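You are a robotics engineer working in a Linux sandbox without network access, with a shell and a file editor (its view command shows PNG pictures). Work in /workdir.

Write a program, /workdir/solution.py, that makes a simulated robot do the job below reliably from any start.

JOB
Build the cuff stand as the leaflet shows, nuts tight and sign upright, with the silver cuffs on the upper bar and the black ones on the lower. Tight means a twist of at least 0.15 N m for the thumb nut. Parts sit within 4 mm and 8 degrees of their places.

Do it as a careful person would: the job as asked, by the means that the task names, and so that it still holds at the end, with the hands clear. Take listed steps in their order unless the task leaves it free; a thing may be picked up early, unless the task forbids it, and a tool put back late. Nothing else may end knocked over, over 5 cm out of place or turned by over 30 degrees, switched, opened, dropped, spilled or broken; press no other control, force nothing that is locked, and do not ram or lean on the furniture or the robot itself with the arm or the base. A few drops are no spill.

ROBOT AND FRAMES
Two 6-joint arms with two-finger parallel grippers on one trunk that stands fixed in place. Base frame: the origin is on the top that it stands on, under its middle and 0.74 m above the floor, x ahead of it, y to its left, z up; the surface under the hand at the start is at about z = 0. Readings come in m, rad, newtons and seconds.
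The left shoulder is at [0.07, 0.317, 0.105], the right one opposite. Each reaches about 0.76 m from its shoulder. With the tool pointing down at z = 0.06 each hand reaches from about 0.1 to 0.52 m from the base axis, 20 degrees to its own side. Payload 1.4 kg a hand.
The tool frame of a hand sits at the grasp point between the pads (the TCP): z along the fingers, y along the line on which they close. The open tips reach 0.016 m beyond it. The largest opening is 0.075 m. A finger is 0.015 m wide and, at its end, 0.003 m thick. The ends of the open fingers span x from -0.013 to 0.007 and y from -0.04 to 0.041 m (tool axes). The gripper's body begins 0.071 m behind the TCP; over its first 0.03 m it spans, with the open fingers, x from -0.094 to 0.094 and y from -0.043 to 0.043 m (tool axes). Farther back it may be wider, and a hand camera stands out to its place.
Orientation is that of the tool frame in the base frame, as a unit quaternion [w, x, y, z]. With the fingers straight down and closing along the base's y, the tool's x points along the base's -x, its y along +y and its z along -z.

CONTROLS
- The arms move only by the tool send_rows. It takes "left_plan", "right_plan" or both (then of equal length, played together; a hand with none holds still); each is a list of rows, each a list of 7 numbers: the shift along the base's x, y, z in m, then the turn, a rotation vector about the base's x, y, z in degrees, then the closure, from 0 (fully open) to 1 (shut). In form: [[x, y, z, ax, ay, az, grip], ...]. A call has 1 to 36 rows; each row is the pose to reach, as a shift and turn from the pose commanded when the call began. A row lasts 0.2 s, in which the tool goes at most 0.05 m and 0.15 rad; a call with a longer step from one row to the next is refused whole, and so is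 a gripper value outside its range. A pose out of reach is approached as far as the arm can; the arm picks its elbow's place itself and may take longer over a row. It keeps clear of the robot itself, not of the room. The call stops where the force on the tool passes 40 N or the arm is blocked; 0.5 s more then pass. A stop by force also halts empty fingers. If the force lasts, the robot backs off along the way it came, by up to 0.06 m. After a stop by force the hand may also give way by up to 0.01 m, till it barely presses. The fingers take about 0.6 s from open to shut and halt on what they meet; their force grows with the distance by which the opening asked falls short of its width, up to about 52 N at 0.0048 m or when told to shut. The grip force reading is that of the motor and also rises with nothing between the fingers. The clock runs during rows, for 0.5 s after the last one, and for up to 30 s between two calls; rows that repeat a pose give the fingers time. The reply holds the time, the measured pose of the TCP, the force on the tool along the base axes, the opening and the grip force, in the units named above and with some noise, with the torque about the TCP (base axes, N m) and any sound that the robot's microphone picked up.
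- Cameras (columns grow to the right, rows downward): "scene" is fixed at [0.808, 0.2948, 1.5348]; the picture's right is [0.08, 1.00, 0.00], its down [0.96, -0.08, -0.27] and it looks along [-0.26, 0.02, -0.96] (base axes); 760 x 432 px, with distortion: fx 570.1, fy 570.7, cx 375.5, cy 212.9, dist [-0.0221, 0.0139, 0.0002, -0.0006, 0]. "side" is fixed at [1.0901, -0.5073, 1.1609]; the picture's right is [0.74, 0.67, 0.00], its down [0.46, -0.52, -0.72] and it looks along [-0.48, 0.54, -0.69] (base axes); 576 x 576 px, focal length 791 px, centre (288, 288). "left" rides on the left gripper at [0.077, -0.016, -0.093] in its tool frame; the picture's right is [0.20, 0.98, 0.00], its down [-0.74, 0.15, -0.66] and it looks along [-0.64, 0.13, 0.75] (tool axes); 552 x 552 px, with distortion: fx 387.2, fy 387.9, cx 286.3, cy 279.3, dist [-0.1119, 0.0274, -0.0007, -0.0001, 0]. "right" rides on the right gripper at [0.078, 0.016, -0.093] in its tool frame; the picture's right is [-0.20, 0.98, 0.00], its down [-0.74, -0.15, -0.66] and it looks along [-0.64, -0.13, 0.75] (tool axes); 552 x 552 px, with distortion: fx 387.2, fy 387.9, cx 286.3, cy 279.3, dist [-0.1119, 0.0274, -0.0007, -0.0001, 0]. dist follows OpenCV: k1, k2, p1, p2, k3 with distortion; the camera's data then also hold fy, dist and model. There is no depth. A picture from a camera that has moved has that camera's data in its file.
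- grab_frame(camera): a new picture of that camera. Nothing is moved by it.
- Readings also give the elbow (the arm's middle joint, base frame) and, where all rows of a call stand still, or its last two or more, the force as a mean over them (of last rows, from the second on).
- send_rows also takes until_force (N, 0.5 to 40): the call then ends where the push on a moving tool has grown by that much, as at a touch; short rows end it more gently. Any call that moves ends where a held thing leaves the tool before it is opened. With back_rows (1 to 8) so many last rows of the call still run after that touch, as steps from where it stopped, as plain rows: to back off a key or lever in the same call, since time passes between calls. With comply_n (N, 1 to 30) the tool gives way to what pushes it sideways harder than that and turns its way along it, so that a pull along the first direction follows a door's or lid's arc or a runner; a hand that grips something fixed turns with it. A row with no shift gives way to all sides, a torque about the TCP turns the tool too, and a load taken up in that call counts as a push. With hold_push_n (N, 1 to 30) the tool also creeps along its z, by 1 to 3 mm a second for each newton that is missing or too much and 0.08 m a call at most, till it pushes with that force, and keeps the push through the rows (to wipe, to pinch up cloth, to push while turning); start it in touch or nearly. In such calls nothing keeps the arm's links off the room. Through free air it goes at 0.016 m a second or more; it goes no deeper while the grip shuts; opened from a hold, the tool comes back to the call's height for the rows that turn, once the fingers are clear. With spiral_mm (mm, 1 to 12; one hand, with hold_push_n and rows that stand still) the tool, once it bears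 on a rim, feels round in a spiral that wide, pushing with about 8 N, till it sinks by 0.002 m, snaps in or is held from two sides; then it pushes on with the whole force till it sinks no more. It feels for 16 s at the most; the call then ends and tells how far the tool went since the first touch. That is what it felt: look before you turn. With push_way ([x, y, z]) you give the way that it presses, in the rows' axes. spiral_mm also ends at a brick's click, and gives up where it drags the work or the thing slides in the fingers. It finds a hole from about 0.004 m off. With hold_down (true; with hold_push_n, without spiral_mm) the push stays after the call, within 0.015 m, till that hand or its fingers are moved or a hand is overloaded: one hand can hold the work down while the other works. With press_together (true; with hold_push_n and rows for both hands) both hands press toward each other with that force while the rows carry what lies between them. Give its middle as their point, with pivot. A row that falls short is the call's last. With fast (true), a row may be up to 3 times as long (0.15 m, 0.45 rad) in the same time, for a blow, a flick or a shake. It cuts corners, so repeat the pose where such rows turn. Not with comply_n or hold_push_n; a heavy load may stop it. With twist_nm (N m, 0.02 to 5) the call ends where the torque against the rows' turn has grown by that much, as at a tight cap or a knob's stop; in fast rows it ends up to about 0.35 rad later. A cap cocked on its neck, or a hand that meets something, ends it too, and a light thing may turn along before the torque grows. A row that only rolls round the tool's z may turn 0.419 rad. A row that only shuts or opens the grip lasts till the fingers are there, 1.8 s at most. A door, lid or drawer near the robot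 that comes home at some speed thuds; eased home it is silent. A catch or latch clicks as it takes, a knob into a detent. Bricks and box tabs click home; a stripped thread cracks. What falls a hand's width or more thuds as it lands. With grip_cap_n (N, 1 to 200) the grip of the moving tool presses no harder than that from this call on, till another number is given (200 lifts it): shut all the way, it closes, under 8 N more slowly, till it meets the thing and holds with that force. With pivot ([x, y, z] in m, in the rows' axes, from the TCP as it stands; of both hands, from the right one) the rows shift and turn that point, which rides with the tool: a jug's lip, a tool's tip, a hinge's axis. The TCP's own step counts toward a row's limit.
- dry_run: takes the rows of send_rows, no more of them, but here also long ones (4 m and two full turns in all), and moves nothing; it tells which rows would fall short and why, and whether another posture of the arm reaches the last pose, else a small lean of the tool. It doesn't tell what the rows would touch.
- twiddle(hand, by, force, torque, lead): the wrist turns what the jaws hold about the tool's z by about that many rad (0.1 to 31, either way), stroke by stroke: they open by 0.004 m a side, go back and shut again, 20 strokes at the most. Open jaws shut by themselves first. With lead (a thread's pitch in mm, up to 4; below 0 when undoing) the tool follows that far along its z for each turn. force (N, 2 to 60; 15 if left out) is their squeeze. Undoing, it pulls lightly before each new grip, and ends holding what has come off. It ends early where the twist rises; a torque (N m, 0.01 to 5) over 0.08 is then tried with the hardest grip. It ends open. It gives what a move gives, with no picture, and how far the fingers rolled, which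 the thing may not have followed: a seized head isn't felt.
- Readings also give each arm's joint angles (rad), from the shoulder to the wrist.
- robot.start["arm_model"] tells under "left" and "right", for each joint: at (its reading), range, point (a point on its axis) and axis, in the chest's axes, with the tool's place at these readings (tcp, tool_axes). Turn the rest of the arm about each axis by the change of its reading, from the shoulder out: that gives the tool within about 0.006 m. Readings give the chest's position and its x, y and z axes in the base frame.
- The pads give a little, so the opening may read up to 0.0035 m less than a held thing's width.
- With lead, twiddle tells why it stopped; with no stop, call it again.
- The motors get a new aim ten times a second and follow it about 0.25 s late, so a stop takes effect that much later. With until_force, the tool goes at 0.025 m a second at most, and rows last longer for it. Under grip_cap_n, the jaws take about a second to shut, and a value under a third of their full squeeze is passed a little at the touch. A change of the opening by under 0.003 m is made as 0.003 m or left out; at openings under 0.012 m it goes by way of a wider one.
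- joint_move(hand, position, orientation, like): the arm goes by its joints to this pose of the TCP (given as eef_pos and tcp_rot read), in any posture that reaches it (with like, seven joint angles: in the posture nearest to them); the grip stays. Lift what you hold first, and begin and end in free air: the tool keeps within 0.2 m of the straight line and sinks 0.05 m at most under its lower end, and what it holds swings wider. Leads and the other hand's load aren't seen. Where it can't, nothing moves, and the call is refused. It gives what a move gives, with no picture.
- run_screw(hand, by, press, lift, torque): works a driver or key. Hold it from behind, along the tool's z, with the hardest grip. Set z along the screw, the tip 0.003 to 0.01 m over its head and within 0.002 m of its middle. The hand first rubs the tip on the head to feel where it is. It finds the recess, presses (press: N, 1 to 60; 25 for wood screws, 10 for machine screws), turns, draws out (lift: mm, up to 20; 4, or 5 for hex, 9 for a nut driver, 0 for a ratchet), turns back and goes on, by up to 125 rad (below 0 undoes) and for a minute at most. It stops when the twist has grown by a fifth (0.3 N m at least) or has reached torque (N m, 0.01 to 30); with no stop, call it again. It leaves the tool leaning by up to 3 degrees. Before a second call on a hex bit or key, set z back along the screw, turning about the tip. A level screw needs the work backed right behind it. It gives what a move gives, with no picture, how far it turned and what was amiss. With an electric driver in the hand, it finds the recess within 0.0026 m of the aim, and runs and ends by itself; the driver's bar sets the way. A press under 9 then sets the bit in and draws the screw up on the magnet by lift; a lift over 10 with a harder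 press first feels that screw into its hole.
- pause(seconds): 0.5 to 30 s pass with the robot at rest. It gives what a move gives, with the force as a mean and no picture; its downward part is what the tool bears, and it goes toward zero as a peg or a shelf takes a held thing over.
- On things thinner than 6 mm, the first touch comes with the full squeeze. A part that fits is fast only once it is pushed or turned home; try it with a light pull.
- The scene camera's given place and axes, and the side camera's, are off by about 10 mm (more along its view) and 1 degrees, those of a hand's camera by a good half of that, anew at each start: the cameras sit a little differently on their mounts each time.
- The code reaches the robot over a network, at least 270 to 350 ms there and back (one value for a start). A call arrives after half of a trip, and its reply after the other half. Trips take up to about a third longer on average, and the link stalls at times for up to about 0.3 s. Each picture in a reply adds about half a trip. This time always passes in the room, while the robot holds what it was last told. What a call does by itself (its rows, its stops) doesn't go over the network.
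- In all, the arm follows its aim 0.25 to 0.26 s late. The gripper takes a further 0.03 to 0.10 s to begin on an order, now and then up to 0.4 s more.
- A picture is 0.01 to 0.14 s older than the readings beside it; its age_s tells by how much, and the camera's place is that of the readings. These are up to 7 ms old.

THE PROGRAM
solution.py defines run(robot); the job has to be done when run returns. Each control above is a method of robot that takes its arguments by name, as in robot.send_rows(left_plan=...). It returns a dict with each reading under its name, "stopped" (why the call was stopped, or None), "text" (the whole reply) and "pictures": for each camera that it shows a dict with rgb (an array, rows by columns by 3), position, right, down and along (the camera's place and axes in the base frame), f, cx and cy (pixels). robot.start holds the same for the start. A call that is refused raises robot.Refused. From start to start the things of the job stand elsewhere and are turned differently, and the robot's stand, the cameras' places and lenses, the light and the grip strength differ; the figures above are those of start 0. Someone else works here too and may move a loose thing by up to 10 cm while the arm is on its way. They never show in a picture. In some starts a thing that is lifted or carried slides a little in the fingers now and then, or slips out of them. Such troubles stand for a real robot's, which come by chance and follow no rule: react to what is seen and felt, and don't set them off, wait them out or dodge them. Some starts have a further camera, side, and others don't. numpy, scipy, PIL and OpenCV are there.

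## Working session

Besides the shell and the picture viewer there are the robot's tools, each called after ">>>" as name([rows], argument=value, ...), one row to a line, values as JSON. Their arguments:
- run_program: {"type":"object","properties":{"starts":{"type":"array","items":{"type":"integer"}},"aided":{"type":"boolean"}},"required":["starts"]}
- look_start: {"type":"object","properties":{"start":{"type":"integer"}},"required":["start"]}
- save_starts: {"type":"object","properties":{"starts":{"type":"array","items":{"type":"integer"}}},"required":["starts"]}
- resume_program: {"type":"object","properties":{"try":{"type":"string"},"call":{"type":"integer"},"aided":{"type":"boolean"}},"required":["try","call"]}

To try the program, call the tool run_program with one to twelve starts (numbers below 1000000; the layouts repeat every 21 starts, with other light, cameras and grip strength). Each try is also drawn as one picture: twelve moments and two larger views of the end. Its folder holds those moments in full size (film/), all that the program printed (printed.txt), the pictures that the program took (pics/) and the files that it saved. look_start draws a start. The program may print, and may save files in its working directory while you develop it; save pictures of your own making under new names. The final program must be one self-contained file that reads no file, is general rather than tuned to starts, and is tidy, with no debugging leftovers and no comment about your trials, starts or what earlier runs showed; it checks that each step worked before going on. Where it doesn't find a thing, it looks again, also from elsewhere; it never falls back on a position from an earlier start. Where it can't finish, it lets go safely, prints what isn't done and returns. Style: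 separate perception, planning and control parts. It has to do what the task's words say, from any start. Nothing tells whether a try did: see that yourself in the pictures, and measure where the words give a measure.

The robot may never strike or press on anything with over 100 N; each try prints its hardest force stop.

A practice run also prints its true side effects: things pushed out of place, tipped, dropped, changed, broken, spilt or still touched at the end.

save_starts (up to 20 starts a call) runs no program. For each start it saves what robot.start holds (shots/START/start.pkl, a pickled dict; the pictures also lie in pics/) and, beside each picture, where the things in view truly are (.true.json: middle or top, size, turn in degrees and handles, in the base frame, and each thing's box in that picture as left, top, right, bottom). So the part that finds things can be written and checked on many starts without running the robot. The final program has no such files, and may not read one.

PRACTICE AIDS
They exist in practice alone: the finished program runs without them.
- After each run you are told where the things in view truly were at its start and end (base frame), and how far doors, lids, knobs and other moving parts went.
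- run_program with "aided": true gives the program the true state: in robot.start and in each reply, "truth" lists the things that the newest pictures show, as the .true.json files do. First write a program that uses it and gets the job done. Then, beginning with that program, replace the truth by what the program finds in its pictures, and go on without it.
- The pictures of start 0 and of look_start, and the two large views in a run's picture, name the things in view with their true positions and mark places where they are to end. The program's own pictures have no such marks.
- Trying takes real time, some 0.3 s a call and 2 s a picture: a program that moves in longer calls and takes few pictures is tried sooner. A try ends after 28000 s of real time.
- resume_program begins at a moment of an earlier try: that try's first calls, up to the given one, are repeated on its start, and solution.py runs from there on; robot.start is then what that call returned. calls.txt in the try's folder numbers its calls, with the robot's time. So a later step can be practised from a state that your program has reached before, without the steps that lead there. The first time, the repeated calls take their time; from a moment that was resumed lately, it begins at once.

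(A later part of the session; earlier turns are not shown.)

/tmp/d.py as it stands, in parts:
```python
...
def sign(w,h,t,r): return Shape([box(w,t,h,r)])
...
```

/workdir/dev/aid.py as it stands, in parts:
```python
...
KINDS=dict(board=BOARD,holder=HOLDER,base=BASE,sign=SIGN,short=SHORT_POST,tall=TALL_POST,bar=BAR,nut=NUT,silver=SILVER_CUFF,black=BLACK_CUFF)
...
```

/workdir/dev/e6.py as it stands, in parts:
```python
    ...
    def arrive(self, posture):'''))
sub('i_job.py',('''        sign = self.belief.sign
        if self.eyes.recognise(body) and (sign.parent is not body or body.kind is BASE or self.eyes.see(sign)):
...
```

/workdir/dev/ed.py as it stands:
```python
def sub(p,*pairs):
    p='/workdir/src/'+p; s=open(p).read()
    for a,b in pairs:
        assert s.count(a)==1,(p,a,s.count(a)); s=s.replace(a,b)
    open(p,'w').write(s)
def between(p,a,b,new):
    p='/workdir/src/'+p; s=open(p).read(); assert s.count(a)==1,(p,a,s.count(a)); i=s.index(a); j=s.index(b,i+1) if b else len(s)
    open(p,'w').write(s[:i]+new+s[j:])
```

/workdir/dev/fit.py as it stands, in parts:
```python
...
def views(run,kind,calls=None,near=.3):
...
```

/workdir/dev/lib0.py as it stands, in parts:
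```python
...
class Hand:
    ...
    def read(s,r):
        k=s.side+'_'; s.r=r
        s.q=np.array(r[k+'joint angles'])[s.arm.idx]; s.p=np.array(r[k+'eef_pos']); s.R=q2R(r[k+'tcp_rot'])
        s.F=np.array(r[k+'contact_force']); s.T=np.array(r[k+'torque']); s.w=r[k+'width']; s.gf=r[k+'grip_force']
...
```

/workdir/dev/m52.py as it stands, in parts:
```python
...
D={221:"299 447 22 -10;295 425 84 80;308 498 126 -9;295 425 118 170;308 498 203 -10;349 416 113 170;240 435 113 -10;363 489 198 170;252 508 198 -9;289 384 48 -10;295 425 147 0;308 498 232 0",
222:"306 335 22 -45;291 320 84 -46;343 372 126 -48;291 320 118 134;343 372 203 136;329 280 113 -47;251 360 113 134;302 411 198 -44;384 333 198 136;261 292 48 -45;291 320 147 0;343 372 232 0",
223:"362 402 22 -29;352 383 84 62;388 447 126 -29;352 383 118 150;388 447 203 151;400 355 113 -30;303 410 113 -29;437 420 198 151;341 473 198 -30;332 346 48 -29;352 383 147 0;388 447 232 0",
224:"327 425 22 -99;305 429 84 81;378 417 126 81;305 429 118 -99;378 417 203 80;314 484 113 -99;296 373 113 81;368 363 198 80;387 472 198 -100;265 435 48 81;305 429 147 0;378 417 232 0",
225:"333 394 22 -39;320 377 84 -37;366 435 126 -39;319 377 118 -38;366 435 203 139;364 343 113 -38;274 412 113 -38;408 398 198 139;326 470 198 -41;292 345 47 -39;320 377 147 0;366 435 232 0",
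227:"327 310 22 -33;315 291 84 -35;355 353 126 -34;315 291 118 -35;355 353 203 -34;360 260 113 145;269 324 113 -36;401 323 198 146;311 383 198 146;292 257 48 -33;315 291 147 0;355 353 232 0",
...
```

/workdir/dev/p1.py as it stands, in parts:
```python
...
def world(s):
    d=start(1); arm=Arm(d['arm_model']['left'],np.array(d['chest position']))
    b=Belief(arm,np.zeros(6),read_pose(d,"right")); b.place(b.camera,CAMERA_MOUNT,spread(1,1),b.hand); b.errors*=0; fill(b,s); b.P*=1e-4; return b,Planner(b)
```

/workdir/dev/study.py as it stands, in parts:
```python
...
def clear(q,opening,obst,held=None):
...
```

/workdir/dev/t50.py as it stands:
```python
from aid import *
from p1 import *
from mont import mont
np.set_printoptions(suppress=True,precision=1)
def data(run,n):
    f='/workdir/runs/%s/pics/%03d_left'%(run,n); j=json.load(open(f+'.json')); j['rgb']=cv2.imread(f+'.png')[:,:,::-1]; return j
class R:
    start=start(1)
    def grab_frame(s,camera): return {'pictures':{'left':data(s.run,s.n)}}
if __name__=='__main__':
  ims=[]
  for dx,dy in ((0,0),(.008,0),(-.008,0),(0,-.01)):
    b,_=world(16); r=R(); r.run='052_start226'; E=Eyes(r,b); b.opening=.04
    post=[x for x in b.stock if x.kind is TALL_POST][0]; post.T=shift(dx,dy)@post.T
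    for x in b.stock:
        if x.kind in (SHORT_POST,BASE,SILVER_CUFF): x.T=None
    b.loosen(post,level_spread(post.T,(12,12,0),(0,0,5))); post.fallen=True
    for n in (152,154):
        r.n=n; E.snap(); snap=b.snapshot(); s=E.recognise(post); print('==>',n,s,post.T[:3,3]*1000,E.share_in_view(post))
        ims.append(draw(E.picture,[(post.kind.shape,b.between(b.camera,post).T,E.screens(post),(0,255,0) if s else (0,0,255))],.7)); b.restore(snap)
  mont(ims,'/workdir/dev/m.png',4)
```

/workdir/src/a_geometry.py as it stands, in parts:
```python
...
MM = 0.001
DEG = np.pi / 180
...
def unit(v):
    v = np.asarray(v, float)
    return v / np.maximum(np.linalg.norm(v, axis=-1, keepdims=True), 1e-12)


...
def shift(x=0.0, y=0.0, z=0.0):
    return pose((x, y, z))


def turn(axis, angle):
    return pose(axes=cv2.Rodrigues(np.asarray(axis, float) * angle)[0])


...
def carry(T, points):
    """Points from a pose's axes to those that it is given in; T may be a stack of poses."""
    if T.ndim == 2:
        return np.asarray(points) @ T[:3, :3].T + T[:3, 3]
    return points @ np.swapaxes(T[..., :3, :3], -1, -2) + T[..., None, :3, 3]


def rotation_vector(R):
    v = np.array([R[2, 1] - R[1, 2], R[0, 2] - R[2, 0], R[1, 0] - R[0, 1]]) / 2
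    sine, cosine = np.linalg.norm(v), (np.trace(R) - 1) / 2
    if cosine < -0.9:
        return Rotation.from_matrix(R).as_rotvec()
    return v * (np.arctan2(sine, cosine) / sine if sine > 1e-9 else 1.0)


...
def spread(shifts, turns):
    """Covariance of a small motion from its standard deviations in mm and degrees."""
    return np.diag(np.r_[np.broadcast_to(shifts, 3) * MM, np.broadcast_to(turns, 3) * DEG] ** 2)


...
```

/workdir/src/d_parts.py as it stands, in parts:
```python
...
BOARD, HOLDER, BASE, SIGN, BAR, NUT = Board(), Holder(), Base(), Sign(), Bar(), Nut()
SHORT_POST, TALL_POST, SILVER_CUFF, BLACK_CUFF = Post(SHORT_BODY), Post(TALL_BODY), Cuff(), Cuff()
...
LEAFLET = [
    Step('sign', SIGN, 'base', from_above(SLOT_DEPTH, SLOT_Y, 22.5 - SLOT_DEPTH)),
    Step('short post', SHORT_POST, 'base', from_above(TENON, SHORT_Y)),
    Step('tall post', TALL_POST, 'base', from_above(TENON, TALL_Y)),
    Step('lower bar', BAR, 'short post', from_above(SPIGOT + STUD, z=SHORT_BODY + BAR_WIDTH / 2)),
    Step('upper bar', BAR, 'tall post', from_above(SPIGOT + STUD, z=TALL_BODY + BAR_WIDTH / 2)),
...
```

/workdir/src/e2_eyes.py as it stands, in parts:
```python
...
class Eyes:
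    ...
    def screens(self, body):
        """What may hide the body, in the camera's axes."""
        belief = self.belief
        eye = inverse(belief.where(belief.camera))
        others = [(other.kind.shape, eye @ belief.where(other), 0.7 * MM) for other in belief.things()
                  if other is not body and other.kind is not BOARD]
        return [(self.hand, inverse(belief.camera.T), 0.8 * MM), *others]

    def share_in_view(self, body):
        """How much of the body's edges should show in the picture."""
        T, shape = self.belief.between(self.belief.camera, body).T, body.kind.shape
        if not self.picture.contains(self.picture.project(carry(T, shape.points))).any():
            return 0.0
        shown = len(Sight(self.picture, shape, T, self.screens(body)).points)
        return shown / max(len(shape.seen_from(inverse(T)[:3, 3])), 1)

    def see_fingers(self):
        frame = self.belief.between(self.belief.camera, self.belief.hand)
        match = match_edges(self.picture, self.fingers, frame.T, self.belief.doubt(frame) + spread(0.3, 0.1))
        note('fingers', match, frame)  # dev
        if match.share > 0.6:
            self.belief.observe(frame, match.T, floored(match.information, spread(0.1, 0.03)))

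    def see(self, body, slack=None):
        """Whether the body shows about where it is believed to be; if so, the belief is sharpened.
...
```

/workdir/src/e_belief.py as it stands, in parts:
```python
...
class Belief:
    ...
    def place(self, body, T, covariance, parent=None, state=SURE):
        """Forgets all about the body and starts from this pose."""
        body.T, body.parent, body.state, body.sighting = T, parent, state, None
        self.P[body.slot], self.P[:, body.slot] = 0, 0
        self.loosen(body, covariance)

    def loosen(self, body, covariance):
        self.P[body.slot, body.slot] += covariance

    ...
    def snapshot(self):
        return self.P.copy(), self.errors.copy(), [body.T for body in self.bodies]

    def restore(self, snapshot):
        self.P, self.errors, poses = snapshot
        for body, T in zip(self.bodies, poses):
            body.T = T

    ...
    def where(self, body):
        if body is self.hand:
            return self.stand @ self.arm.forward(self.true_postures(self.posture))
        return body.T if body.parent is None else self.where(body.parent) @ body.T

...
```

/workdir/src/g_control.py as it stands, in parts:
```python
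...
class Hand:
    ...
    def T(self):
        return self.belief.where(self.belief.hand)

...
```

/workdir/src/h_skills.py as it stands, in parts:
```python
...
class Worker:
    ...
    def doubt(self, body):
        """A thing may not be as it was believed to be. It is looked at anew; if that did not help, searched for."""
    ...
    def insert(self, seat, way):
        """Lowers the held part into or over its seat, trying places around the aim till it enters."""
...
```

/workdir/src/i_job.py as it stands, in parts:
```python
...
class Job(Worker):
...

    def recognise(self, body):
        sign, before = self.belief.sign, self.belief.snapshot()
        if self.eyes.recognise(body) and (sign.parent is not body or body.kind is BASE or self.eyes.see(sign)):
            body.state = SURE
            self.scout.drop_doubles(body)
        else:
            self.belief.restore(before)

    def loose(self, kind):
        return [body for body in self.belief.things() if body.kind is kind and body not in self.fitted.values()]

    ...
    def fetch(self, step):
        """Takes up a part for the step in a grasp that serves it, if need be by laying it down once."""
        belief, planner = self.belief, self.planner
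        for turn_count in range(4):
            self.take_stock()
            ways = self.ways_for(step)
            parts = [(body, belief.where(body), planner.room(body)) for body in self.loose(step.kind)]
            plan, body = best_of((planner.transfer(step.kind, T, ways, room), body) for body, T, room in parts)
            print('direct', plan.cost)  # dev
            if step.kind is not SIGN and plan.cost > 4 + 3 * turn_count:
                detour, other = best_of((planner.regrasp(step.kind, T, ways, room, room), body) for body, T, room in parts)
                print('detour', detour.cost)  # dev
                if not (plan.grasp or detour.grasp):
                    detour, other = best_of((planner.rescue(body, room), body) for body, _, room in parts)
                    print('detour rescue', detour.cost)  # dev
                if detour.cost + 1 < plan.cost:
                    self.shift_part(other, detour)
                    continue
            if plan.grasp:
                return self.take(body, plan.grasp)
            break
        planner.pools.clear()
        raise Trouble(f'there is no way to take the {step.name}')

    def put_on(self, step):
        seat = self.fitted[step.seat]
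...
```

```bash
cd /workdir/dev; cat > /tmp/e.py <<'EOF'
import sys; sys.path.insert(0,'/workdir/dev')
from ed import sub
sub('i_job.py',
('''        if self.eyes.recognise(body) and (sign.parent is not body or body.kind is BASE or self.eyes.see(sign)):
''','''        seen = self.eyes.recognise(body) and (sign.parent is not body or body.kind is BASE or self.eyes.see(sign))
        if seen and carry(self.belief.where(body), body.kind.shape.corners)[:, 2].min() > -0.01:
'''),
('''    def recognise(self, body):
''','''    def recognise(self, body):
        """Becomes sure of a thing if the last picture shows it, and in a pose that is not sunk into the table."""
'''),
('''        planner.pools.clear()
''','''        planner.pools.clear()
        for body in self.loose(step.kind):
            self.doubt(body)
'''))
EOF
python3 /tmp/e.py; cat > t52.py <<'EOF'
"""cuff place as measured in the last pictures of run 052, against the truth"""
import os; os.environ['OMP_NUM_THREADS']=os.environ['OPENBLAS_NUM_THREADS']='1'
from t50 import *
from m52 import D
import glob,io,contextlib
cv2.setNumThreads(1)
def stand(s):
    b,_=world(s%21); A=np.array([r.split() for r in D[s].split(';')],float)
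    for x in b.stock: x.T=None
    b.P[:24,:24]*=1e4; b.P[b.foot.slot,b.foot.slot]*=1e4
    b.place(b.base,shift(*A[0,:2]*MM,.035)@turn(Z,A[0,3]*DEG),spread(.5,.3)); F={'base':b.base}; free=list(b.stock); true={}
    b.place(b.sign,LEAFLET[0].way[-1],spread(1,1),b.base)
    for st in LEAFLET[1:]:
        x=next(x for x in free if x.kind is st.kind); free.remove(x); F[st.name]=x; T=st.way[-1].copy()
        if st.kind is NUT: T=shift(z=(F[st.seat].kind.body+52.1)*MM)
        if isinstance(st.kind,Cuff):
            rows,bar=(A[7:9],A[4]) if st.kind is SILVER_CUFF else (A[5:7],A[3]); ax=turn(Z,A[0,3]*DEG)[:2,0]
            true[st.name]=max(((r[:2]-bar[:2])@ax*np.sign(T[0,3]) for r in rows))
        b.place(x,T,st.kind.play*(.3 if not isinstance(st.kind,Cuff) else 1),F[st.seat])
    return b,F,true
if __name__=='__main__':
  for s in [int(a) for a in sys.argv[1:]]:
    b,F,true=stand(s); r=R(); r.run='052_start%d'%s; E=Eyes(r,b); b.opening=.074
    ns=[int(os.path.basename(f)[:3]) for f in sorted(glob.glob('/workdir/runs/%s/pics/*_left.png'%r.run))][-9:]; out=[]; views=[]
    with contextlib.redirect_stdout(io.StringIO()):
        for rep in (0,1):
          for n in ns[::-1]:
            r.n=n; E.snap(); E.see_fingers()
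            for k in ('base','upper bar','lower bar'):
                if E.share_in_view(F[k])>.1: E.see(F[k])
            for k in true if rep else []:
                x=F[k]; sh=E.share_in_view(x)
                if sh>.2:
                    snap=b.snapshot(); b.loosen(x,spread((3,0,0),0)); ok=E.see(x,spread((6,6,8),8)); v=unit(b.between(x,b.camera).T[:3,3]); d=np.linalg.norm(b.between(x,b.camera).T[:3,3])
                    sd=np.sqrt(b.doubt(b.between(x.parent,x))[0,0])*1000
                    if ok: out.append((s,n,k,true[k],abs(x.T[0,3])*1000,sd,v[0]*np.sign(x.T[0,3]),d,sh,rotation_vector(x.T[:3,:3])[0]/DEG))
                    views.append((s,n,k,true[k],b.between(b.camera,x.parent).T,np.sign(x.T[0,3]),[(None if i==0 else [q for q,v in KINDS.items() if v.shape is a][0],T,m) for i,(a,T,m) in enumerate(E.screens(x))],ok))
                    b.restore(snap)
    pickle.dump(views,open('/tmp/views_%d.pkl'%s,'wb'))
    for o in sorted(out,key=lambda o:o[2]): print('%d %d %-18s true %.1f meas %.1f sd %.1f cos %.2f d %.2f sh %.2f roll %.0f'%o,flush=True)
EOF
(python3 t52.py 221 222 223 224 225 227 > /tmp/c1.txt 2>&1 & python3 t52.py 228 229 230 231 233 > /tmp/c2.txt 2>&1; wait); cat /tmp/c1.txt /tmp/c2.txt > /tmp/c.txt; wc -l /tmp/c.txt; grep -E "^(223|225|227|229)" /tmp/c.txt; tail -3 /tmp/c.txt
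```

```text
235 /tmp/c.txt
223 670 first black cuff   true 55.6 meas 55.9 sd 1.2 cos -0.36 d 0.21 sh 0.42 roll -0
223 669 first black cuff   true 55.6 meas 55.7 sd 1.2 cos -0.37 d 0.21 sh 0.42 roll -0
223 662 first black cuff   true 55.6 meas 55.4 sd 0.9 cos -0.16 d 0.16 sh 0.74 roll -1
223 661 first black cuff   true 55.6 meas 55.4 sd 1.0 cos -0.16 d 0.16 sh 0.74 roll -1
223 660 first black cuff   true 55.6 meas 55.5 sd 0.9 cos -0.16 d 0.16 sh 0.73 roll -1
223 667 first silver cuff  true 55.9 meas 56.2 sd 1.2 cos -0.51 d 0.21 sh 0.84 roll -1
223 666 first silver cuff  true 55.9 meas 56.2 sd 1.2 cos -0.51 d 0.21 sh 0.84 roll -0
223 665 first silver cuff  true 55.9 meas 56.1 sd 1.2 cos -0.51 d 0.21 sh 0.84 roll -1
223 664 first silver cuff  true 55.9 meas 56.1 sd 1.2 cos -0.51 d 0.21 sh 0.84 roll -1
223 670 second black cuff  true 55.9 meas 55.1 sd 1.1 cos -0.16 d 0.20 sh 0.57 roll -0
223 669 second black cuff  true 55.9 meas 55.3 sd 1.0 cos -0.16 d 0.20 sh 0.56 roll -0
223 667 second silver cuff true 53.7 meas 53.7 sd 1.1 cos -0.01 d 0.18 sh 1.00 roll 1
223 666 second silver cuff true 53.7 meas 53.7 sd 1.1 cos -0.01 d 0.18 sh 1.00 roll 1
223 665 second silver cuff true 53.7 meas 53.8 sd 1.1 cos -0.01 d 0.18 sh 1.00 roll 2
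223 664 second silver cuff true 53.7 meas 53.7 sd 1.1 cos -0.01 d 0.18 sh 1.00 roll 2
225 644 first black cuff   true 56.4 meas 56.0 sd 1.1 cos -0.13 d 0.19 sh 0.61 roll -0
225 643 first black cuff   true 56.4 meas 56.2 sd 1.1 cos -0.13 d 0.19 sh 0.61 roll 0
225 637 first black cuff   true 56.4 meas 55.4 sd 1.8 cos -0.74 d 0.21 sh 0.46 roll 2
225 636 first black cuff   true 56.4 meas 55.4 sd 1.9 cos -0.74 d 0.21 sh 0.46 roll 1
225 635 first black cuff   true 56.4 meas 55.2 sd 1.9 cos -0.74 d 0.21 sh 0.45 roll 1
225 634 first black cuff   true 56.4 meas 55.5 sd 1.8 cos -0.74 d 0.21 sh 0.45 roll 1
225 644 first silver cuff  true 55.9 meas 55.0 sd 1.5 cos -0.04 d 0.23 sh 0.26 roll 0
225 643 first silver cuff  true 55.9 meas 55.1 sd 1.5 cos -0.04 d 0.23 sh 0.26 roll 0
225 641 first silver cuff  true 55.9 meas 56.4 sd 1.1 cos -0.34 d 0.19 sh 0.80 roll -0
225 640 first silver cuff  true 55.9 meas 56.4 sd 1.1 cos -0.34 d 0.18 sh 0.80 roll -0
225 639 first silver cuff  true 55.9 meas 56.4 sd 1.1 cos -0.34 d 0.18 sh 0.80 roll -0
225 644 second black cuff  true 57.0 meas 56.7 sd 1.2 cos -0.43 d 0.21 sh 0.54 roll -0
225 643 second black cuff  true 57.0 meas 56.8 sd 1.2 cos -0.43 d 0.21 sh 0.54 roll -0
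225 637 second black cuff  true 57.0 meas 56.3 sd 1.0 cos 0.29 d 0.15 sh 0.87 roll -1
225 636 second black cuff  true 57.0 meas 56.2 sd 1.0 cos 0.29 d 0.15 sh 0.87 roll -1
225 635 second black cuff  true 57.0 meas 56.2 sd 1.0 cos 0.29 d 0.15 sh 0.87 roll -1
225 634 second black cuff  true 57.0 meas 56.2 sd 1.0 cos 0.29 d 0.15 sh 0.87 roll -1
225 641 second silver cuff true 53.1 meas 53.1 sd 1.0 cos -0.25 d 0.18 sh 0.25 roll 0
225 640 second silver cuff true 53.1 meas 53.0 sd 1.0 cos -0.25 d 0.18 sh 0.25 roll 0
225 639 second silver cuff true 53.1 meas 53.0 sd 1.0 cos -0.25 d 0.18 sh 0.25 roll 0
225 637 second silver cuff true 53.1 meas 53.1 sd 1.2 cos 0.25 d 0.16 sh 0.33 roll -0
225 636 second silver cuff true 53.1 meas 53.1 sd 1.2 cos 0.25 d 0.16 sh 0.33 roll -0
225 635 second silver cuff true 53.1 meas 53.2 sd 1.2 cos 0.25 d 0.16 sh 0.33 roll -0
225 634 second silver cuff true 53.1 meas 53.1 sd 1.2 cos 0.25 d 0.16 sh 0.33 roll 0
227 686 first black cuff   true 54.6 meas 55.3 sd 1.3 cos -0.37 d 0.22 sh 0.82 roll 0
227 685 first black cuff   true 54.6 meas 55.3 sd 1.2 cos -0.37 d 0.22 sh 0.82 roll -0
227 679 first black cuff   true 54.6 meas 54.0 sd 2.0 cos -0.76 d 0.23 sh 0.31 roll 0
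227 678 first black cuff   true 54.6 meas 54.0 sd 2.0 cos -0.76 d 0.23 sh 0.29 roll 0
227 677 first black cuff   true 54.6 meas 54.0 sd 2.0 cos -0.76 d 0.23 sh 0.29 roll 0
227 676 first black cuff   true 54.6 meas 54.1 sd 2.0 cos -0.76 d 0.23 sh 0.29 roll 0
227 683 first silver cuff  true 54.9 meas 55.0 sd 1.2 cos -0.45 d 0.19 sh 0.81 roll -1
227 682 first silver cuff  true 54.9 meas 54.9 sd 1.2 cos -0.45 d 0.19 sh 0.81 roll -1
227 681 first silver cuff  true 54.9 meas 54.9 sd 1.2 cos -0.45 d 0.19 sh 0.81 roll -1
227 686 second black cuff  true 56.6 meas 56.7 sd 1.1 cos -0.15 d 0.21 sh 0.61 roll -1
227 685 second black cuff  true 56.6 meas 56.6 sd 1.1 cos -0.15 d 0.21 sh 0.61 roll -1
227 679 second black cuff  true 56.6 meas 55.5 sd 1.0 cos 0.40 d 0.16 sh 0.84 roll -0
227 678 second black cuff  true 56.6 meas 55.7 sd 1.0 cos 0.40 d 0.16 sh 0.84 roll -0
227 677 second black cuff  true 56.6 meas 55.6 sd 1.1 cos 0.39 d 0.16 sh 0.84 roll -1
227 676 second black cuff  true 56.6 meas 55.3 sd 1.1 cos 0.40 d 0.16 sh 0.84 roll -1
227 679 second silver cuff true 53.2 meas 52.7 sd 1.6 cos 0.43 d 0.16 sh 0.29 roll -1
227 678 second silver cuff true 53.2 meas 52.7 sd 1.6 cos 0.43 d 0.16 sh 0.30 roll -2
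227 677 second silver cuff true 53.2 meas 52.4 sd 1.6 cos 0.42 d 0.16 sh 0.30 roll -1
227 676 second silver cuff true 53.2 meas 52.2 sd 1.6 cos 0.42 d 0.16 sh 0.30 roll -1
229 660 first black cuff   true 56.0 meas 55.5 sd 1.1 cos -0.10 d 0.19 sh 0.63 roll -0
229 659 first black cuff   true 56.0 meas 55.7 sd 1.1 cos -0.11 d 0.19 sh 0.64 roll -0
229 652 first black cuff   true 56.0 meas 56.3 sd 1.1 cos -0.14 d 0.19 sh 0.70 roll 2
229 651 first black cuff   true 56.0 meas 56.2 sd 1.1 cos -0.14 d 0.19 sh 0.70 roll 2
229 650 first black cuff   true 56.0 meas 55.9 sd 1.0 cos -0.14 d 0.19 sh 0.70 roll 2
229 657 first silver cuff  true 56.0 meas 55.3 sd 1.3 cos -0.26 d 0.20 sh 0.48 roll -1
229 656 first silver cuff  true 56.0 meas 55.1 sd 1.3 cos -0.25 d 0.20 sh 0.48 roll -1
229 655 first silver cuff  true 56.0 meas 55.3 sd 1.3 cos -0.26 d 0.20 sh 0.48 roll -1
229 654 first silver cuff  true 56.0 meas 55.3 sd 1.3 cos -0.26 d 0.20 sh 0.49 roll -1
229 652 first silver cuff  true 56.0 meas 56.6 sd 1.1 cos -0.12 d 0.23 sh 0.56 roll -3
229 651 first silver cuff  true 56.0 meas 56.7 sd 1.0 cos -0.11 d 0.23 sh 0.51 roll -3
229 650 first silver cuff  true 56.0 meas 56.6 sd 1.0 cos -0.12 d 0.23 sh 0.51 roll -3
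229 660 second black cuff  true 53.1 meas 53.6 sd 1.6 cos -0.43 d 0.21 sh 0.51 roll 0
229 659 second black cuff  true 53.1 meas 53.7 sd 1.7 cos -0.43 d 0.21 sh 0.51 roll 0
229 652 second black cuff  true 53.1 meas 53.2 sd 1.3 cos -0.40 d 0.21 sh 0.60 roll 1
229 651 second black cuff  true 53.1 meas 53.4 sd 1.4 cos -0.40 d 0.21 sh 0.60 roll 0
229 650 second black cuff  true 53.1 meas 53.3 sd 1.4 cos -0.40 d 0.21 sh 0.60 roll 0
229 657 second silver cuff true 54.6 meas 55.0 sd 1.2 cos -0.28 d 0.21 sh 0.82 roll 0
229 656 second silver cuff true 54.6 meas 55.0 sd 1.2 cos -0.28 d 0.21 sh 0.82 roll 0
229 655 second silver cuff true 54.6 meas 55.0 sd 1.2 cos -0.28 d 0.21 sh 0.82 roll 0
229 654 second silver cuff true 54.6 meas 55.2 sd 1.2 cos -0.28 d 0.21 sh 0.82 roll 0
233 658 second silver cuff true 55.6 meas 55.2 sd 1.5 cos 0.40 d 0.17 sh 0.28 roll 1
233 657 second silver cuff true 55.6 meas 55.3 sd 1.5 cos 0.40 d 0.17 sh 0.27 roll 1
233 656 second silver cuff true 55.6 meas 55.1 sd 1.5 cos 0.40 d 0.17 sh 0.27 roll 1
```

```bash
cd /workdir && ls && wc -l src/* solution.py && cmp solution.py old/solution_052.py && diff -r src old/src_052
```

```text
dev
old
pics
runs
shots
solution.py
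src
start0
      0 src/__pycache__
      5 src/_head.txt
    234 src/a_geometry.py
    167 src/b_arm.py
    280 src/c_vision.py
    240 src/d_parts.py
    121 src/e2_eyes.py
    259 src/e3_finding.py
    191 src/e_belief.py
    562 src/f_planning.py
    111 src/g_control.py
    436 src/h_skills.py
    274 src/i_job.py
   2833 solution.py
   5713 total
```

```bash
cd /workdir && cat src/i_job.py
```

```text
from h_skills import *  # dev


# ----------------------------------------------------------------------------------------------
# The job. Each step can be begun again after trouble, and goes on from how things then stand
# ----------------------------------------------------------------------------------------------

TRIES = 12
LOOKOUTS = [(0.3, -0.22, 0), (0.3, 0.28, 0), (0.33, 0.03, 0)]  # spots to look toward, from the arm's foot
PLACE_TOLERANCE, TURN_TOLERANCE = 0.004, 8 * DEG


class Job(Worker):
    def __init__(self, robot):
        super().__init__(robot)
        self.first_picture = Picture(robot.start['pictures']['scene'])
        self.fitted = {'base': self.belief.base}

    # Knowing where things are

    def survey(self):
        self.scout.search(self.first_picture, self.belief.scene)
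        posture = self.hand.posture
        self.hand.follow([np.r_[max(posture[0], -20 * DEG), posture[1:]]], pace=0.6)
        self.take_stock()

    def take_stock(self):
        """Makes sure of where each loose thing lies, looking from place after place for what is missing."""
        belief, scout = self.belief, self.scout
        self.confirm_sighted()
        scout.mistakes = []
        for strictness, lookout in itertools.product((1, 0.55), LOOKOUTS):
            for body in scout.missing():
                body.fallen |= strictness < 1
            if scout.missing():
                self.look_toward(belief.arm.foot + lookout, 0.3)
                scout.search(scout.scene_picture(), belief.scene, strictness)
                scout.search(self.eyes.picture, belief.camera, strictness)
                self.confirm_sighted()
        for body in scout.missing():
            if body is not belief.holder or belief.sign.parent is body:
                raise Trouble(f'a {body.name} is nowhere to be found')

    def confirm_sighted(self):
        """Takes a closer look at all that was only sighted; at the base first, which tells the arm's errors best."""
        belief = self.belief
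        while belief.base.state != MISSING:
            waiting = [body for body in belief.stock if body.state == SIGHTED]
            if not waiting:
                break
            body = min(waiting, key=lambda body: (body is not belief.base, apart(belief.where(body), self.hand.T)[0]))
            for distance in (0.22, 0.19):
                if body.state == SIGHTED:
                    self.look_at(body, distance)
                    self.recognise(body)
            if body.state == SIGHTED:
                self.scout.give_up_on(body)
            for other in waiting if belief.base.state == SURE else []:
                close = other.state == SIGHTED and apart(belief.where(other), belief.where(belief.camera))[0] < 0.3
                if close and self.eyes.share_in_view(other) > 0.85:
                    self.recognise(other)
        for body in belief.stock:
            if body.fallen and body.kind.rolls and body.state == SURE:
                body.fallen = False
                self.look_at(body, 0.17, along=2 * belief.where(body)[:3, 0])
                self.eyes.see_lying(body)

    def recognise(self, body):
        """Becomes sure of a thing if the last picture shows it, and in a pose that is not sunk into the table."""
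        sign, before = self.belief.sign, self.belief.snapshot()
        seen = self.eyes.recognise(body) and (sign.parent is not body or body.kind is BASE or self.eyes.see(sign))
        if seen and carry(self.belief.where(body), body.kind.shape.corners)[:, 2].min() > -0.01:
            body.state = SURE
            self.scout.drop_doubles(body)
        else:
            self.belief.restore(before)

    def loose(self, kind):
        return [body for body in self.belief.things() if body.kind is kind and body not in self.fitted.values()]

    # Getting ready

    def place_base(self):
        planner = self.planner
        for _ in range(4):
            self.take_stock()
            if planner.handy(self.belief.base.T):
                return
            plan = planner.base_move()
            if plan.grasp:
                return self.carry_base(plan)
            self.drag_base(planner.base_drag())
        raise Trouble('there is no way to turn the base')

    def shift_part(self, body, plan):
        self.take(body, plan.grasp)
        self.set_down(plan.way)
        self.confirm_sighted()

    def make_room(self):
        """Lays aside the parts that are hard to get at, or will be once the stand has grown."""
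        base, planner = self.belief.base, self.planner
        self.take_stock()
        last_steps = {step.kind: (ways, built) for step, ways, built in imagined(base.T) if step.kind is not SIGN}
        for kind, (ways, built) in last_steps.items():
            for body in self.loose(kind):
                later = planner.room(body).plus(built)
                if planner.take_strain(body, later) > 5:
                    plan = planner.regrasp(kind, body.T, ways, planner.room(body), later)
                    plan = plan if plan.cost < 7 else min(plan, planner.rescue(body, later), key=lambda plan: plan.cost)
                    print('aside', body.name, planner.take_strain(body, later), plan.cost)  # dev
                    if plan.grasp:
                        self.shift_part(body, plan)

    # The leaflet's steps

    def ways_for(self, step):
        return [self.belief.where(self.fitted[step.seat]) @ step.way @ twin for twin in step.kind.twins]

    def fetch(self, step):
        """Takes up a part for the step in a grasp that serves it, if need be by laying it down once."""
        belief, planner = self.belief, self.planner
        for turn_count in range(4):
            self.take_stock()
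            ways = self.ways_for(step)
            parts = [(body, belief.where(body), planner.room(body)) for body in self.loose(step.kind)]
            plan, body = best_of((planner.transfer(step.kind, T, ways, room), body) for body, T, room in parts)
            print('direct', plan.cost)  # dev
            if step.kind is not SIGN and plan.cost > 4 + 3 * turn_count:
                detour, other = best_of((planner.regrasp(step.kind, T, ways, room, room), body) for body, T, room in parts)
                print('detour', detour.cost)  # dev
                if not (plan.grasp or detour.grasp):
                    detour, other = best_of((planner.rescue(body, room), body) for body, _, room in parts)
                    print('detour rescue', detour.cost)  # dev
                if detour.cost + 1 < plan.cost:
                    self.shift_part(other, detour)
                    continue
            if plan.grasp:
                return self.take(body, plan.grasp)
            break
        planner.pools.clear()
        for body in self.loose(step.kind):
            self.doubt(body)
        raise Trouble(f'there is no way to take the {step.name}')

    def put_on(self, step):
        seat = self.fitted[step.seat]
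        if not (self.held and self.held.kind is step.kind):
            self.fetch(step)
        self.check_grip()
        way = self.way_on(seat, step.way)
        try:
            (self.slide_on if isinstance(step.kind, Cuff) else self.insert)(seat, way)
            if step.kind is NUT:
                self.start_thread(seat, way)
        except Trouble:
            on_its_way = np.linalg.norm(self.shortfall(seat, way[3])) < apart(way[1], way[3])[0] + 0.002
            if not (on_its_way and self.has_lost_part()):
                raise
        self.leave_on(step)

    def leave_on(self, step):
        self.fitted[step.name] = self.held
        self.let_go(step.way[-1], step.kind.play, self.fitted[step.seat])

    def misfit(self, step):
        """How far a fitted part is seen to be from its place, as a share of what the job allows."""
        body, seat = self.fitted[step.name], self.fitted[step.seat]
        for distance in (None, 0.17, 0.22):
            if distance:
                self.look_at(body, distance)
            self.look_at_seat(seat, 0.5)
            if self.eyes.share_in_view(body) > 0.2 and self.eyes.see(body, spread((6, 6, 8), 8)):
                break
        else:
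            self.scout.give_up_on(self.fitted.pop(step.name))
            body.fallen = True
            raise Trouble(f'the {step.name} is not on the stand')
        body.state, off = SURE, motion_between(step.way[-1], body.T)
        print('fitted', off * np.repeat([1000, 57.3], 3))  # dev
        if isinstance(step.kind, Cuff):
            return max(abs(off[0]) / PLACE_TOLERANCE, abs(off[3]) / TURN_TOLERANCE)
        if np.hypot(*off[:2]) > 0.006:
            self.belief.attach(self.fitted.pop(step.name), None)
            raise Trouble(f'the {step.name} has missed its place')
        return 2.0 * self.off_thread(body) if step.kind is NUT else off[2] / PLACE_TOLERANCE

    def adjust(self, step):
        """Takes hold of a part that sits amiss, and puts it right."""
        belief, body, seat = self.belief, self.fitted[step.name], self.fitted[step.seat]
        if step.kind is SIGN:
            del self.fitted[step.name]
            return self.put_on(step)
        ways = self.ways_for(step) if step.kind is NUT else [belief.where(seat) @ step.way[-2:]]
        plan = self.planner.transfer(step.kind, belief.where(body), ways, self.planner.room(body))
        if not plan.grasp:
            raise Trouble(f'the {step.name} sits amiss and is out of reach')
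        if step.kind is NUT:
            self.take(body, plan.grasp)
            return self.put_on(step)
        self.grab(body, plan.grasp)
        try:
            self.sight_in(seat, 0.5)
            self.hang(seat, step.way) if isinstance(step.kind, Cuff) else self.push_home(seat, step.way[-1])
        finally:
            self.leave_on(step)

    def fit(self, step):
        if step.name in self.fitted and self.fitted[step.name].parent is not self.fitted[step.seat]:
            del self.fitted[step.name]
        if step.name not in self.fitted:
            self.put_on(step)
        for allowed in (0.5, 0.65, 1.0):
            if self.misfit(step) < allowed:
                break
            self.adjust(step)
        else:
            raise Trouble(f'the {step.name} does not sit right')
        if step.kind is NUT:
            self.screw_down(self.fitted[step.name], self.fitted[step.seat])

    def inspect(self):
        """Looks once more at the parts that no nut holds, and puts right what has shifted."""
        for step in LEAFLET[::-1]:
            if step.kind is SIGN or isinstance(step.kind, Cuff):
                self.fit(step)

    # The whole

    def steps(self):
        return [('finding the parts', self.survey), ('placing the base', self.place_base), ('making room', self.make_room),
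                *((step.name, functools.partial(self.fit, step)) for step in LEAFLET), ('last check', self.inspect)]

    def recover(self):
        self.back_out()
        try:
            self.confirm_sighted()
            self.put_back()
        except Trouble:
            self.back_out()

    def attempt(self, name, action):
        """Tries a step till it has worked; tells whether it has."""
        for count in range(TRIES):
            try:
                if count:
                    self.recover()
                action()
                return True
            except Trouble as trouble:
                print(f'{name}: {trouble}')
                import traceback, sys; traceback.print_exc(file=sys.stdout)  # dev
        return False

    def withdraw(self):
        """Frees the hand and raises it, well away from the stand."""
        self.recover()
        self.put_back()
        base = self.belief.base
        right_of_arm = base.T is not None and base.T[1, 3] < self.belief.arm.foot[1]
        self.travel(np.r_[(-35 if right_of_arm else 45) * DEG, Router.RAISED[1:]])

    def do(self):
        """Does the job as far as it can; gives the names of the steps that are not done."""
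        steps = self.steps()
        while steps and self.attempt(*steps[0]):
            del steps[0]
        self.attempt('withdrawing', self.withdraw)
        return [name for name, _ in steps]


def run(robot):
    undone = Job(robot).do()
    print('Not done: ' + ', '.join(undone) if undone else 'The cuff stand is built.')
```

```bash
cd /workdir; cmp solution.py old/solution_052.py && echo "solution.py == version of run 052"; ls -l --time-style=full-iso solution.py; ls -d runs/* | tail -14
echo '--- leftovers / file access'; grep -nE "# dev|open\(|pickle|np\.(load|save)|imread|imwrite|truth|traceback|TODO" solution.py
echo '--- imports'; grep -nE "^(import|from) " solution.py
echo '--- prints'; grep -n "print(" solution.py
python3 -c "import ast;ast.parse(open('solution.py').read());print('parses')"
echo '--- comments on trials'; grep -niE "#.*(start [0-9]|trial|earlier run|layout)" solution.py; true
```

```text
solution.py == version of run 052
-rw-r--r-- 1 agent agent 147459 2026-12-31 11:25:23.266556970 +0000 solution.py
runs/051_start220
runs/051_start232
runs/052_start221
runs/052_start222
runs/052_start223
runs/052_start224
runs/052_start225
runs/052_start226
runs/052_start227
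runs/052_start228
runs/052_start229
runs/052_start230
runs/052_start231
runs/052_start233
--- leftovers / file access
--- imports
6:import functools
7:import itertools
8:from collections import namedtuple
10:import cv2
11:import numpy as np
12:from scipy.spatial import ConvexHull
13:from scipy.spatial.transform import Rotation
--- prints
2811:                print(f'{name}: {trouble}')
2833:    print('Not done: ' + ', '.join(undone) if undone else 'The cuff stand is built.')
parses
--- comments on trials
```

```bash
cd /workdir; for d in runs/052*; do [ -d "$d" ] && { echo "== $d"; sort "$d/printed.txt" | uniq -c | cut -c1-170; }; done; echo; cat dev/m52.py | head -60
```

```text
== runs/052_start221
      1 The cuff stand is built.
      1 tall post: the arm was stopped (stopped in row 6 (left hand): the held thing left the tool; the commanded pose is now the measured one)
== runs/052_start222
      1 The cuff stand is built.
      1 first silver cuff: the silver cuff seems to have been moved
      1 lower nut: the silver cuff seems to have been moved
== runs/052_start223
      1 The cuff stand is built.
== runs/052_start224
      1 The cuff stand is built.
== runs/052_start225
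      1 The cuff stand is built.
== runs/052_start226
      1 Not done: tall post, lower bar, upper bar, lower nut, upper nut, first silver cuff, second silver cuff, first black cuff, second black cuff, last check
      1 tall post: the tall post is not where it was
     11 tall post: there is no way to take the tall post
== runs/052_start227
      1 The cuff stand is built.
      1 short post: there is no way to take the short post
== runs/052_start228
      1 The cuff stand is built.
      1 tall post: the arm was stopped (stopped in row 4 (left hand): the held thing left the tool; the commanded pose is now the measured one)
== runs/052_start229
      1 The cuff stand is built.
== runs/052_start230
      1 The cuff stand is built.
== runs/052_start231
      1 The cuff stand is built.
      1 second silver cuff: the silver cuff lies otherwise than it seemed
== runs/052_start233
      1 The cuff stand is built.

import numpy as np
# base, short, tall, lower bar, upper bar, black x2, silver x2, sign, lower nut, upper nut  (x y z yaw)
D={221:"299 447 22 -10;295 425 84 80;308 498 126 -9;295 425 118 170;308 498 203 -10;349 416 113 170;240 435 113 -10;363 489 198 170;252 508 198 -9;289 384 48 -10;295 425 147 0;308 498 232 0",
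222:"306 335 22 -45;291 320 84 -46;343 372 126 -48;291 320 118 134;343 372 203 136;329 280 113 -47;251 360 113 134;302 411 198 -44;384 333 198 136;261 292 48 -45;291 320 147 0;343 372 232 0",
223:"362 402 22 -29;352 383 84 62;388 447 126 -29;352 383 118 150;388 447 203 151;400 355 113 -30;303 410 113 -29;437 420 198 151;341 473 198 -30;332 346 48 -29;352 383 147 0;388 447 232 0",
224:"327 425 22 -99;305 429 84 81;378 417 126 81;305 429 118 -99;378 417 203 80;314 484 113 -99;296 373 113 81;368 363 198 80;387 472 198 -100;265 435 48 81;305 429 147 0;378 417 232 0",
225:"333 394 22 -39;320 377 84 -37;366 435 126 -39;319 377 118 -38;366 435 203 139;364 343 113 -38;274 412 113 -38;408 398 198 139;326 470 198 -41;292 345 47 -39;320 377 147 0;366 435 232 0",
227:"327 310 22 -33;315 291 84 -35;355 353 126 -34;315 291 118 -35;355 353 203 -34;360 260 113 145;269 324 113 -36;401 323 198 146;311 383 198 146;292 257 48 -33;315 291 147 0;355 353 232 0",
228:"320 335 22 -38;307 318 84 -38;352 376 126 -38;307 318 118 140;352 376 203 142;349 282 113 -40;264 354 113 -38;309 411 198 142;397 342 198 142;281 284 47 -38;307 318 147 0;352 376 232 0",
229:"336 346 22 -48;320 331 84 -49;375 380 126 -47;320 331 118 132;375 380 203 131;285 371 113 132;357 289 113 -50;339 421 198 -48;412 338 198 131;290 304 48 -48;320 331 147 0;375 380 232 0",
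230:"295 407 22 -110;274 415 84 68;344 389 126 70;274 415 118 -111;344 389 203 -109;255 363 113 69;293 466 113 70;362 442 198 71;325 337 198 71;234 429 48 70;274 415 147 0;344 389 232 0",
231:"349 306 22 -49;332 292 84 -49;387 341 126 -46;332 291 118 -49;387 341 203 129;297 332 113 130;368 250 113 130;423 297 198 -51;353 383 198 -51;302 264 48 -49;332 292 147 0;387 341 232 0",
233:"345 266 22 -52;328 252 84 38;386 298 126 -53;328 252 118 128;386 298 203 128;362 209 113 128;293 297 113 129;420 253 198 127;352 342 198 128;294 227 47 -52;328 252 147 0;386 298 232 0"}
def measure(D):
  N='short tall lbar ubar B B S S sign lnut unut'.split()
  W=[(0,-22.2,84),(0,51.95,126),(0,-22.2,118),(0,51.95,203),(56,-22.2,113),(56,-22.2,113),(56,51.95,198),(56,51.95,198),(0,-63.2,47.5),(0,-22.2,147),(0,51.95,232)]
  for s,t in D.items():
    A=np.array([r.split() for r in t.split(';')],float); a=np.radians(A[0,3]); R=np.array([[np.cos(a),np.sin(a)],[-np.sin(a),np.cos(a)]])
    L=np.c_[(A[1:,:2]-A[0,:2])@R.T,A[1:,2]]; assert L[4,0]*L[5,0]<0 and L[6,0]*L[7,0]<0
    L[4:8,0]=np.abs(L[4:8,0]); e=np.linalg.norm(L-W,axis=1); y=(A[1:10,3]-A[0,3]+45)%90-45
    print(s,'worst %.1f mm (%s)  worst turn %.0f deg'%(e.max(),N[e.argmax()],np.abs(y).max()),' cuffs',np.round(L[4:8,0],1))
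if __name__=='__main__': measure(D)
```

```bash
cd /workdir; python3 dev/m52.py; cmp solution.py old/solution_052.py && echo unchanged
```

```text
221 worst 1.4 mm (B)  worst turn 1 deg  cuffs [54.6 56.  55.7 56.9]
222 worst 1.9 mm (S)  worst turn 3 deg  cuffs [55.2 56.6 56.6 56.6]
223 worst 3.2 mm (S)  worst turn 1 deg  cuffs [56.  55.5 56.9 52.8]
224 worst 2.1 mm (S)  worst turn 1 deg  cuffs [56.2 56.2 54.8 55.8]
225 worst 3.8 mm (S)  worst turn 2 deg  cuffs [56.2 57.2 55.8 53.3]
227 worst 2.9 mm (S)  worst turn 3 deg  cuffs [54.9 56.3 55.  53.2]
228 worst 2.7 mm (B)  worst turn 2 deg  cuffs [55.5 55.8 55.5 56.4]
229 worst 3.5 mm (B)  worst turn 2 deg  cuffs [52.7 56.4 53.7 56.8]
230 worst 1.7 mm (sign)  worst turn 2 deg  cuffs [55.  54.8 55.8 55.5]
231 worst 2.3 mm (B)  worst turn 3 deg  cuffs [53.7 54.7 55.3 55.5]
233 worst 1.3 mm (sign)  worst turn 1 deg  cuffs [55.4 56.4 56.4 55.6]
unchanged
```

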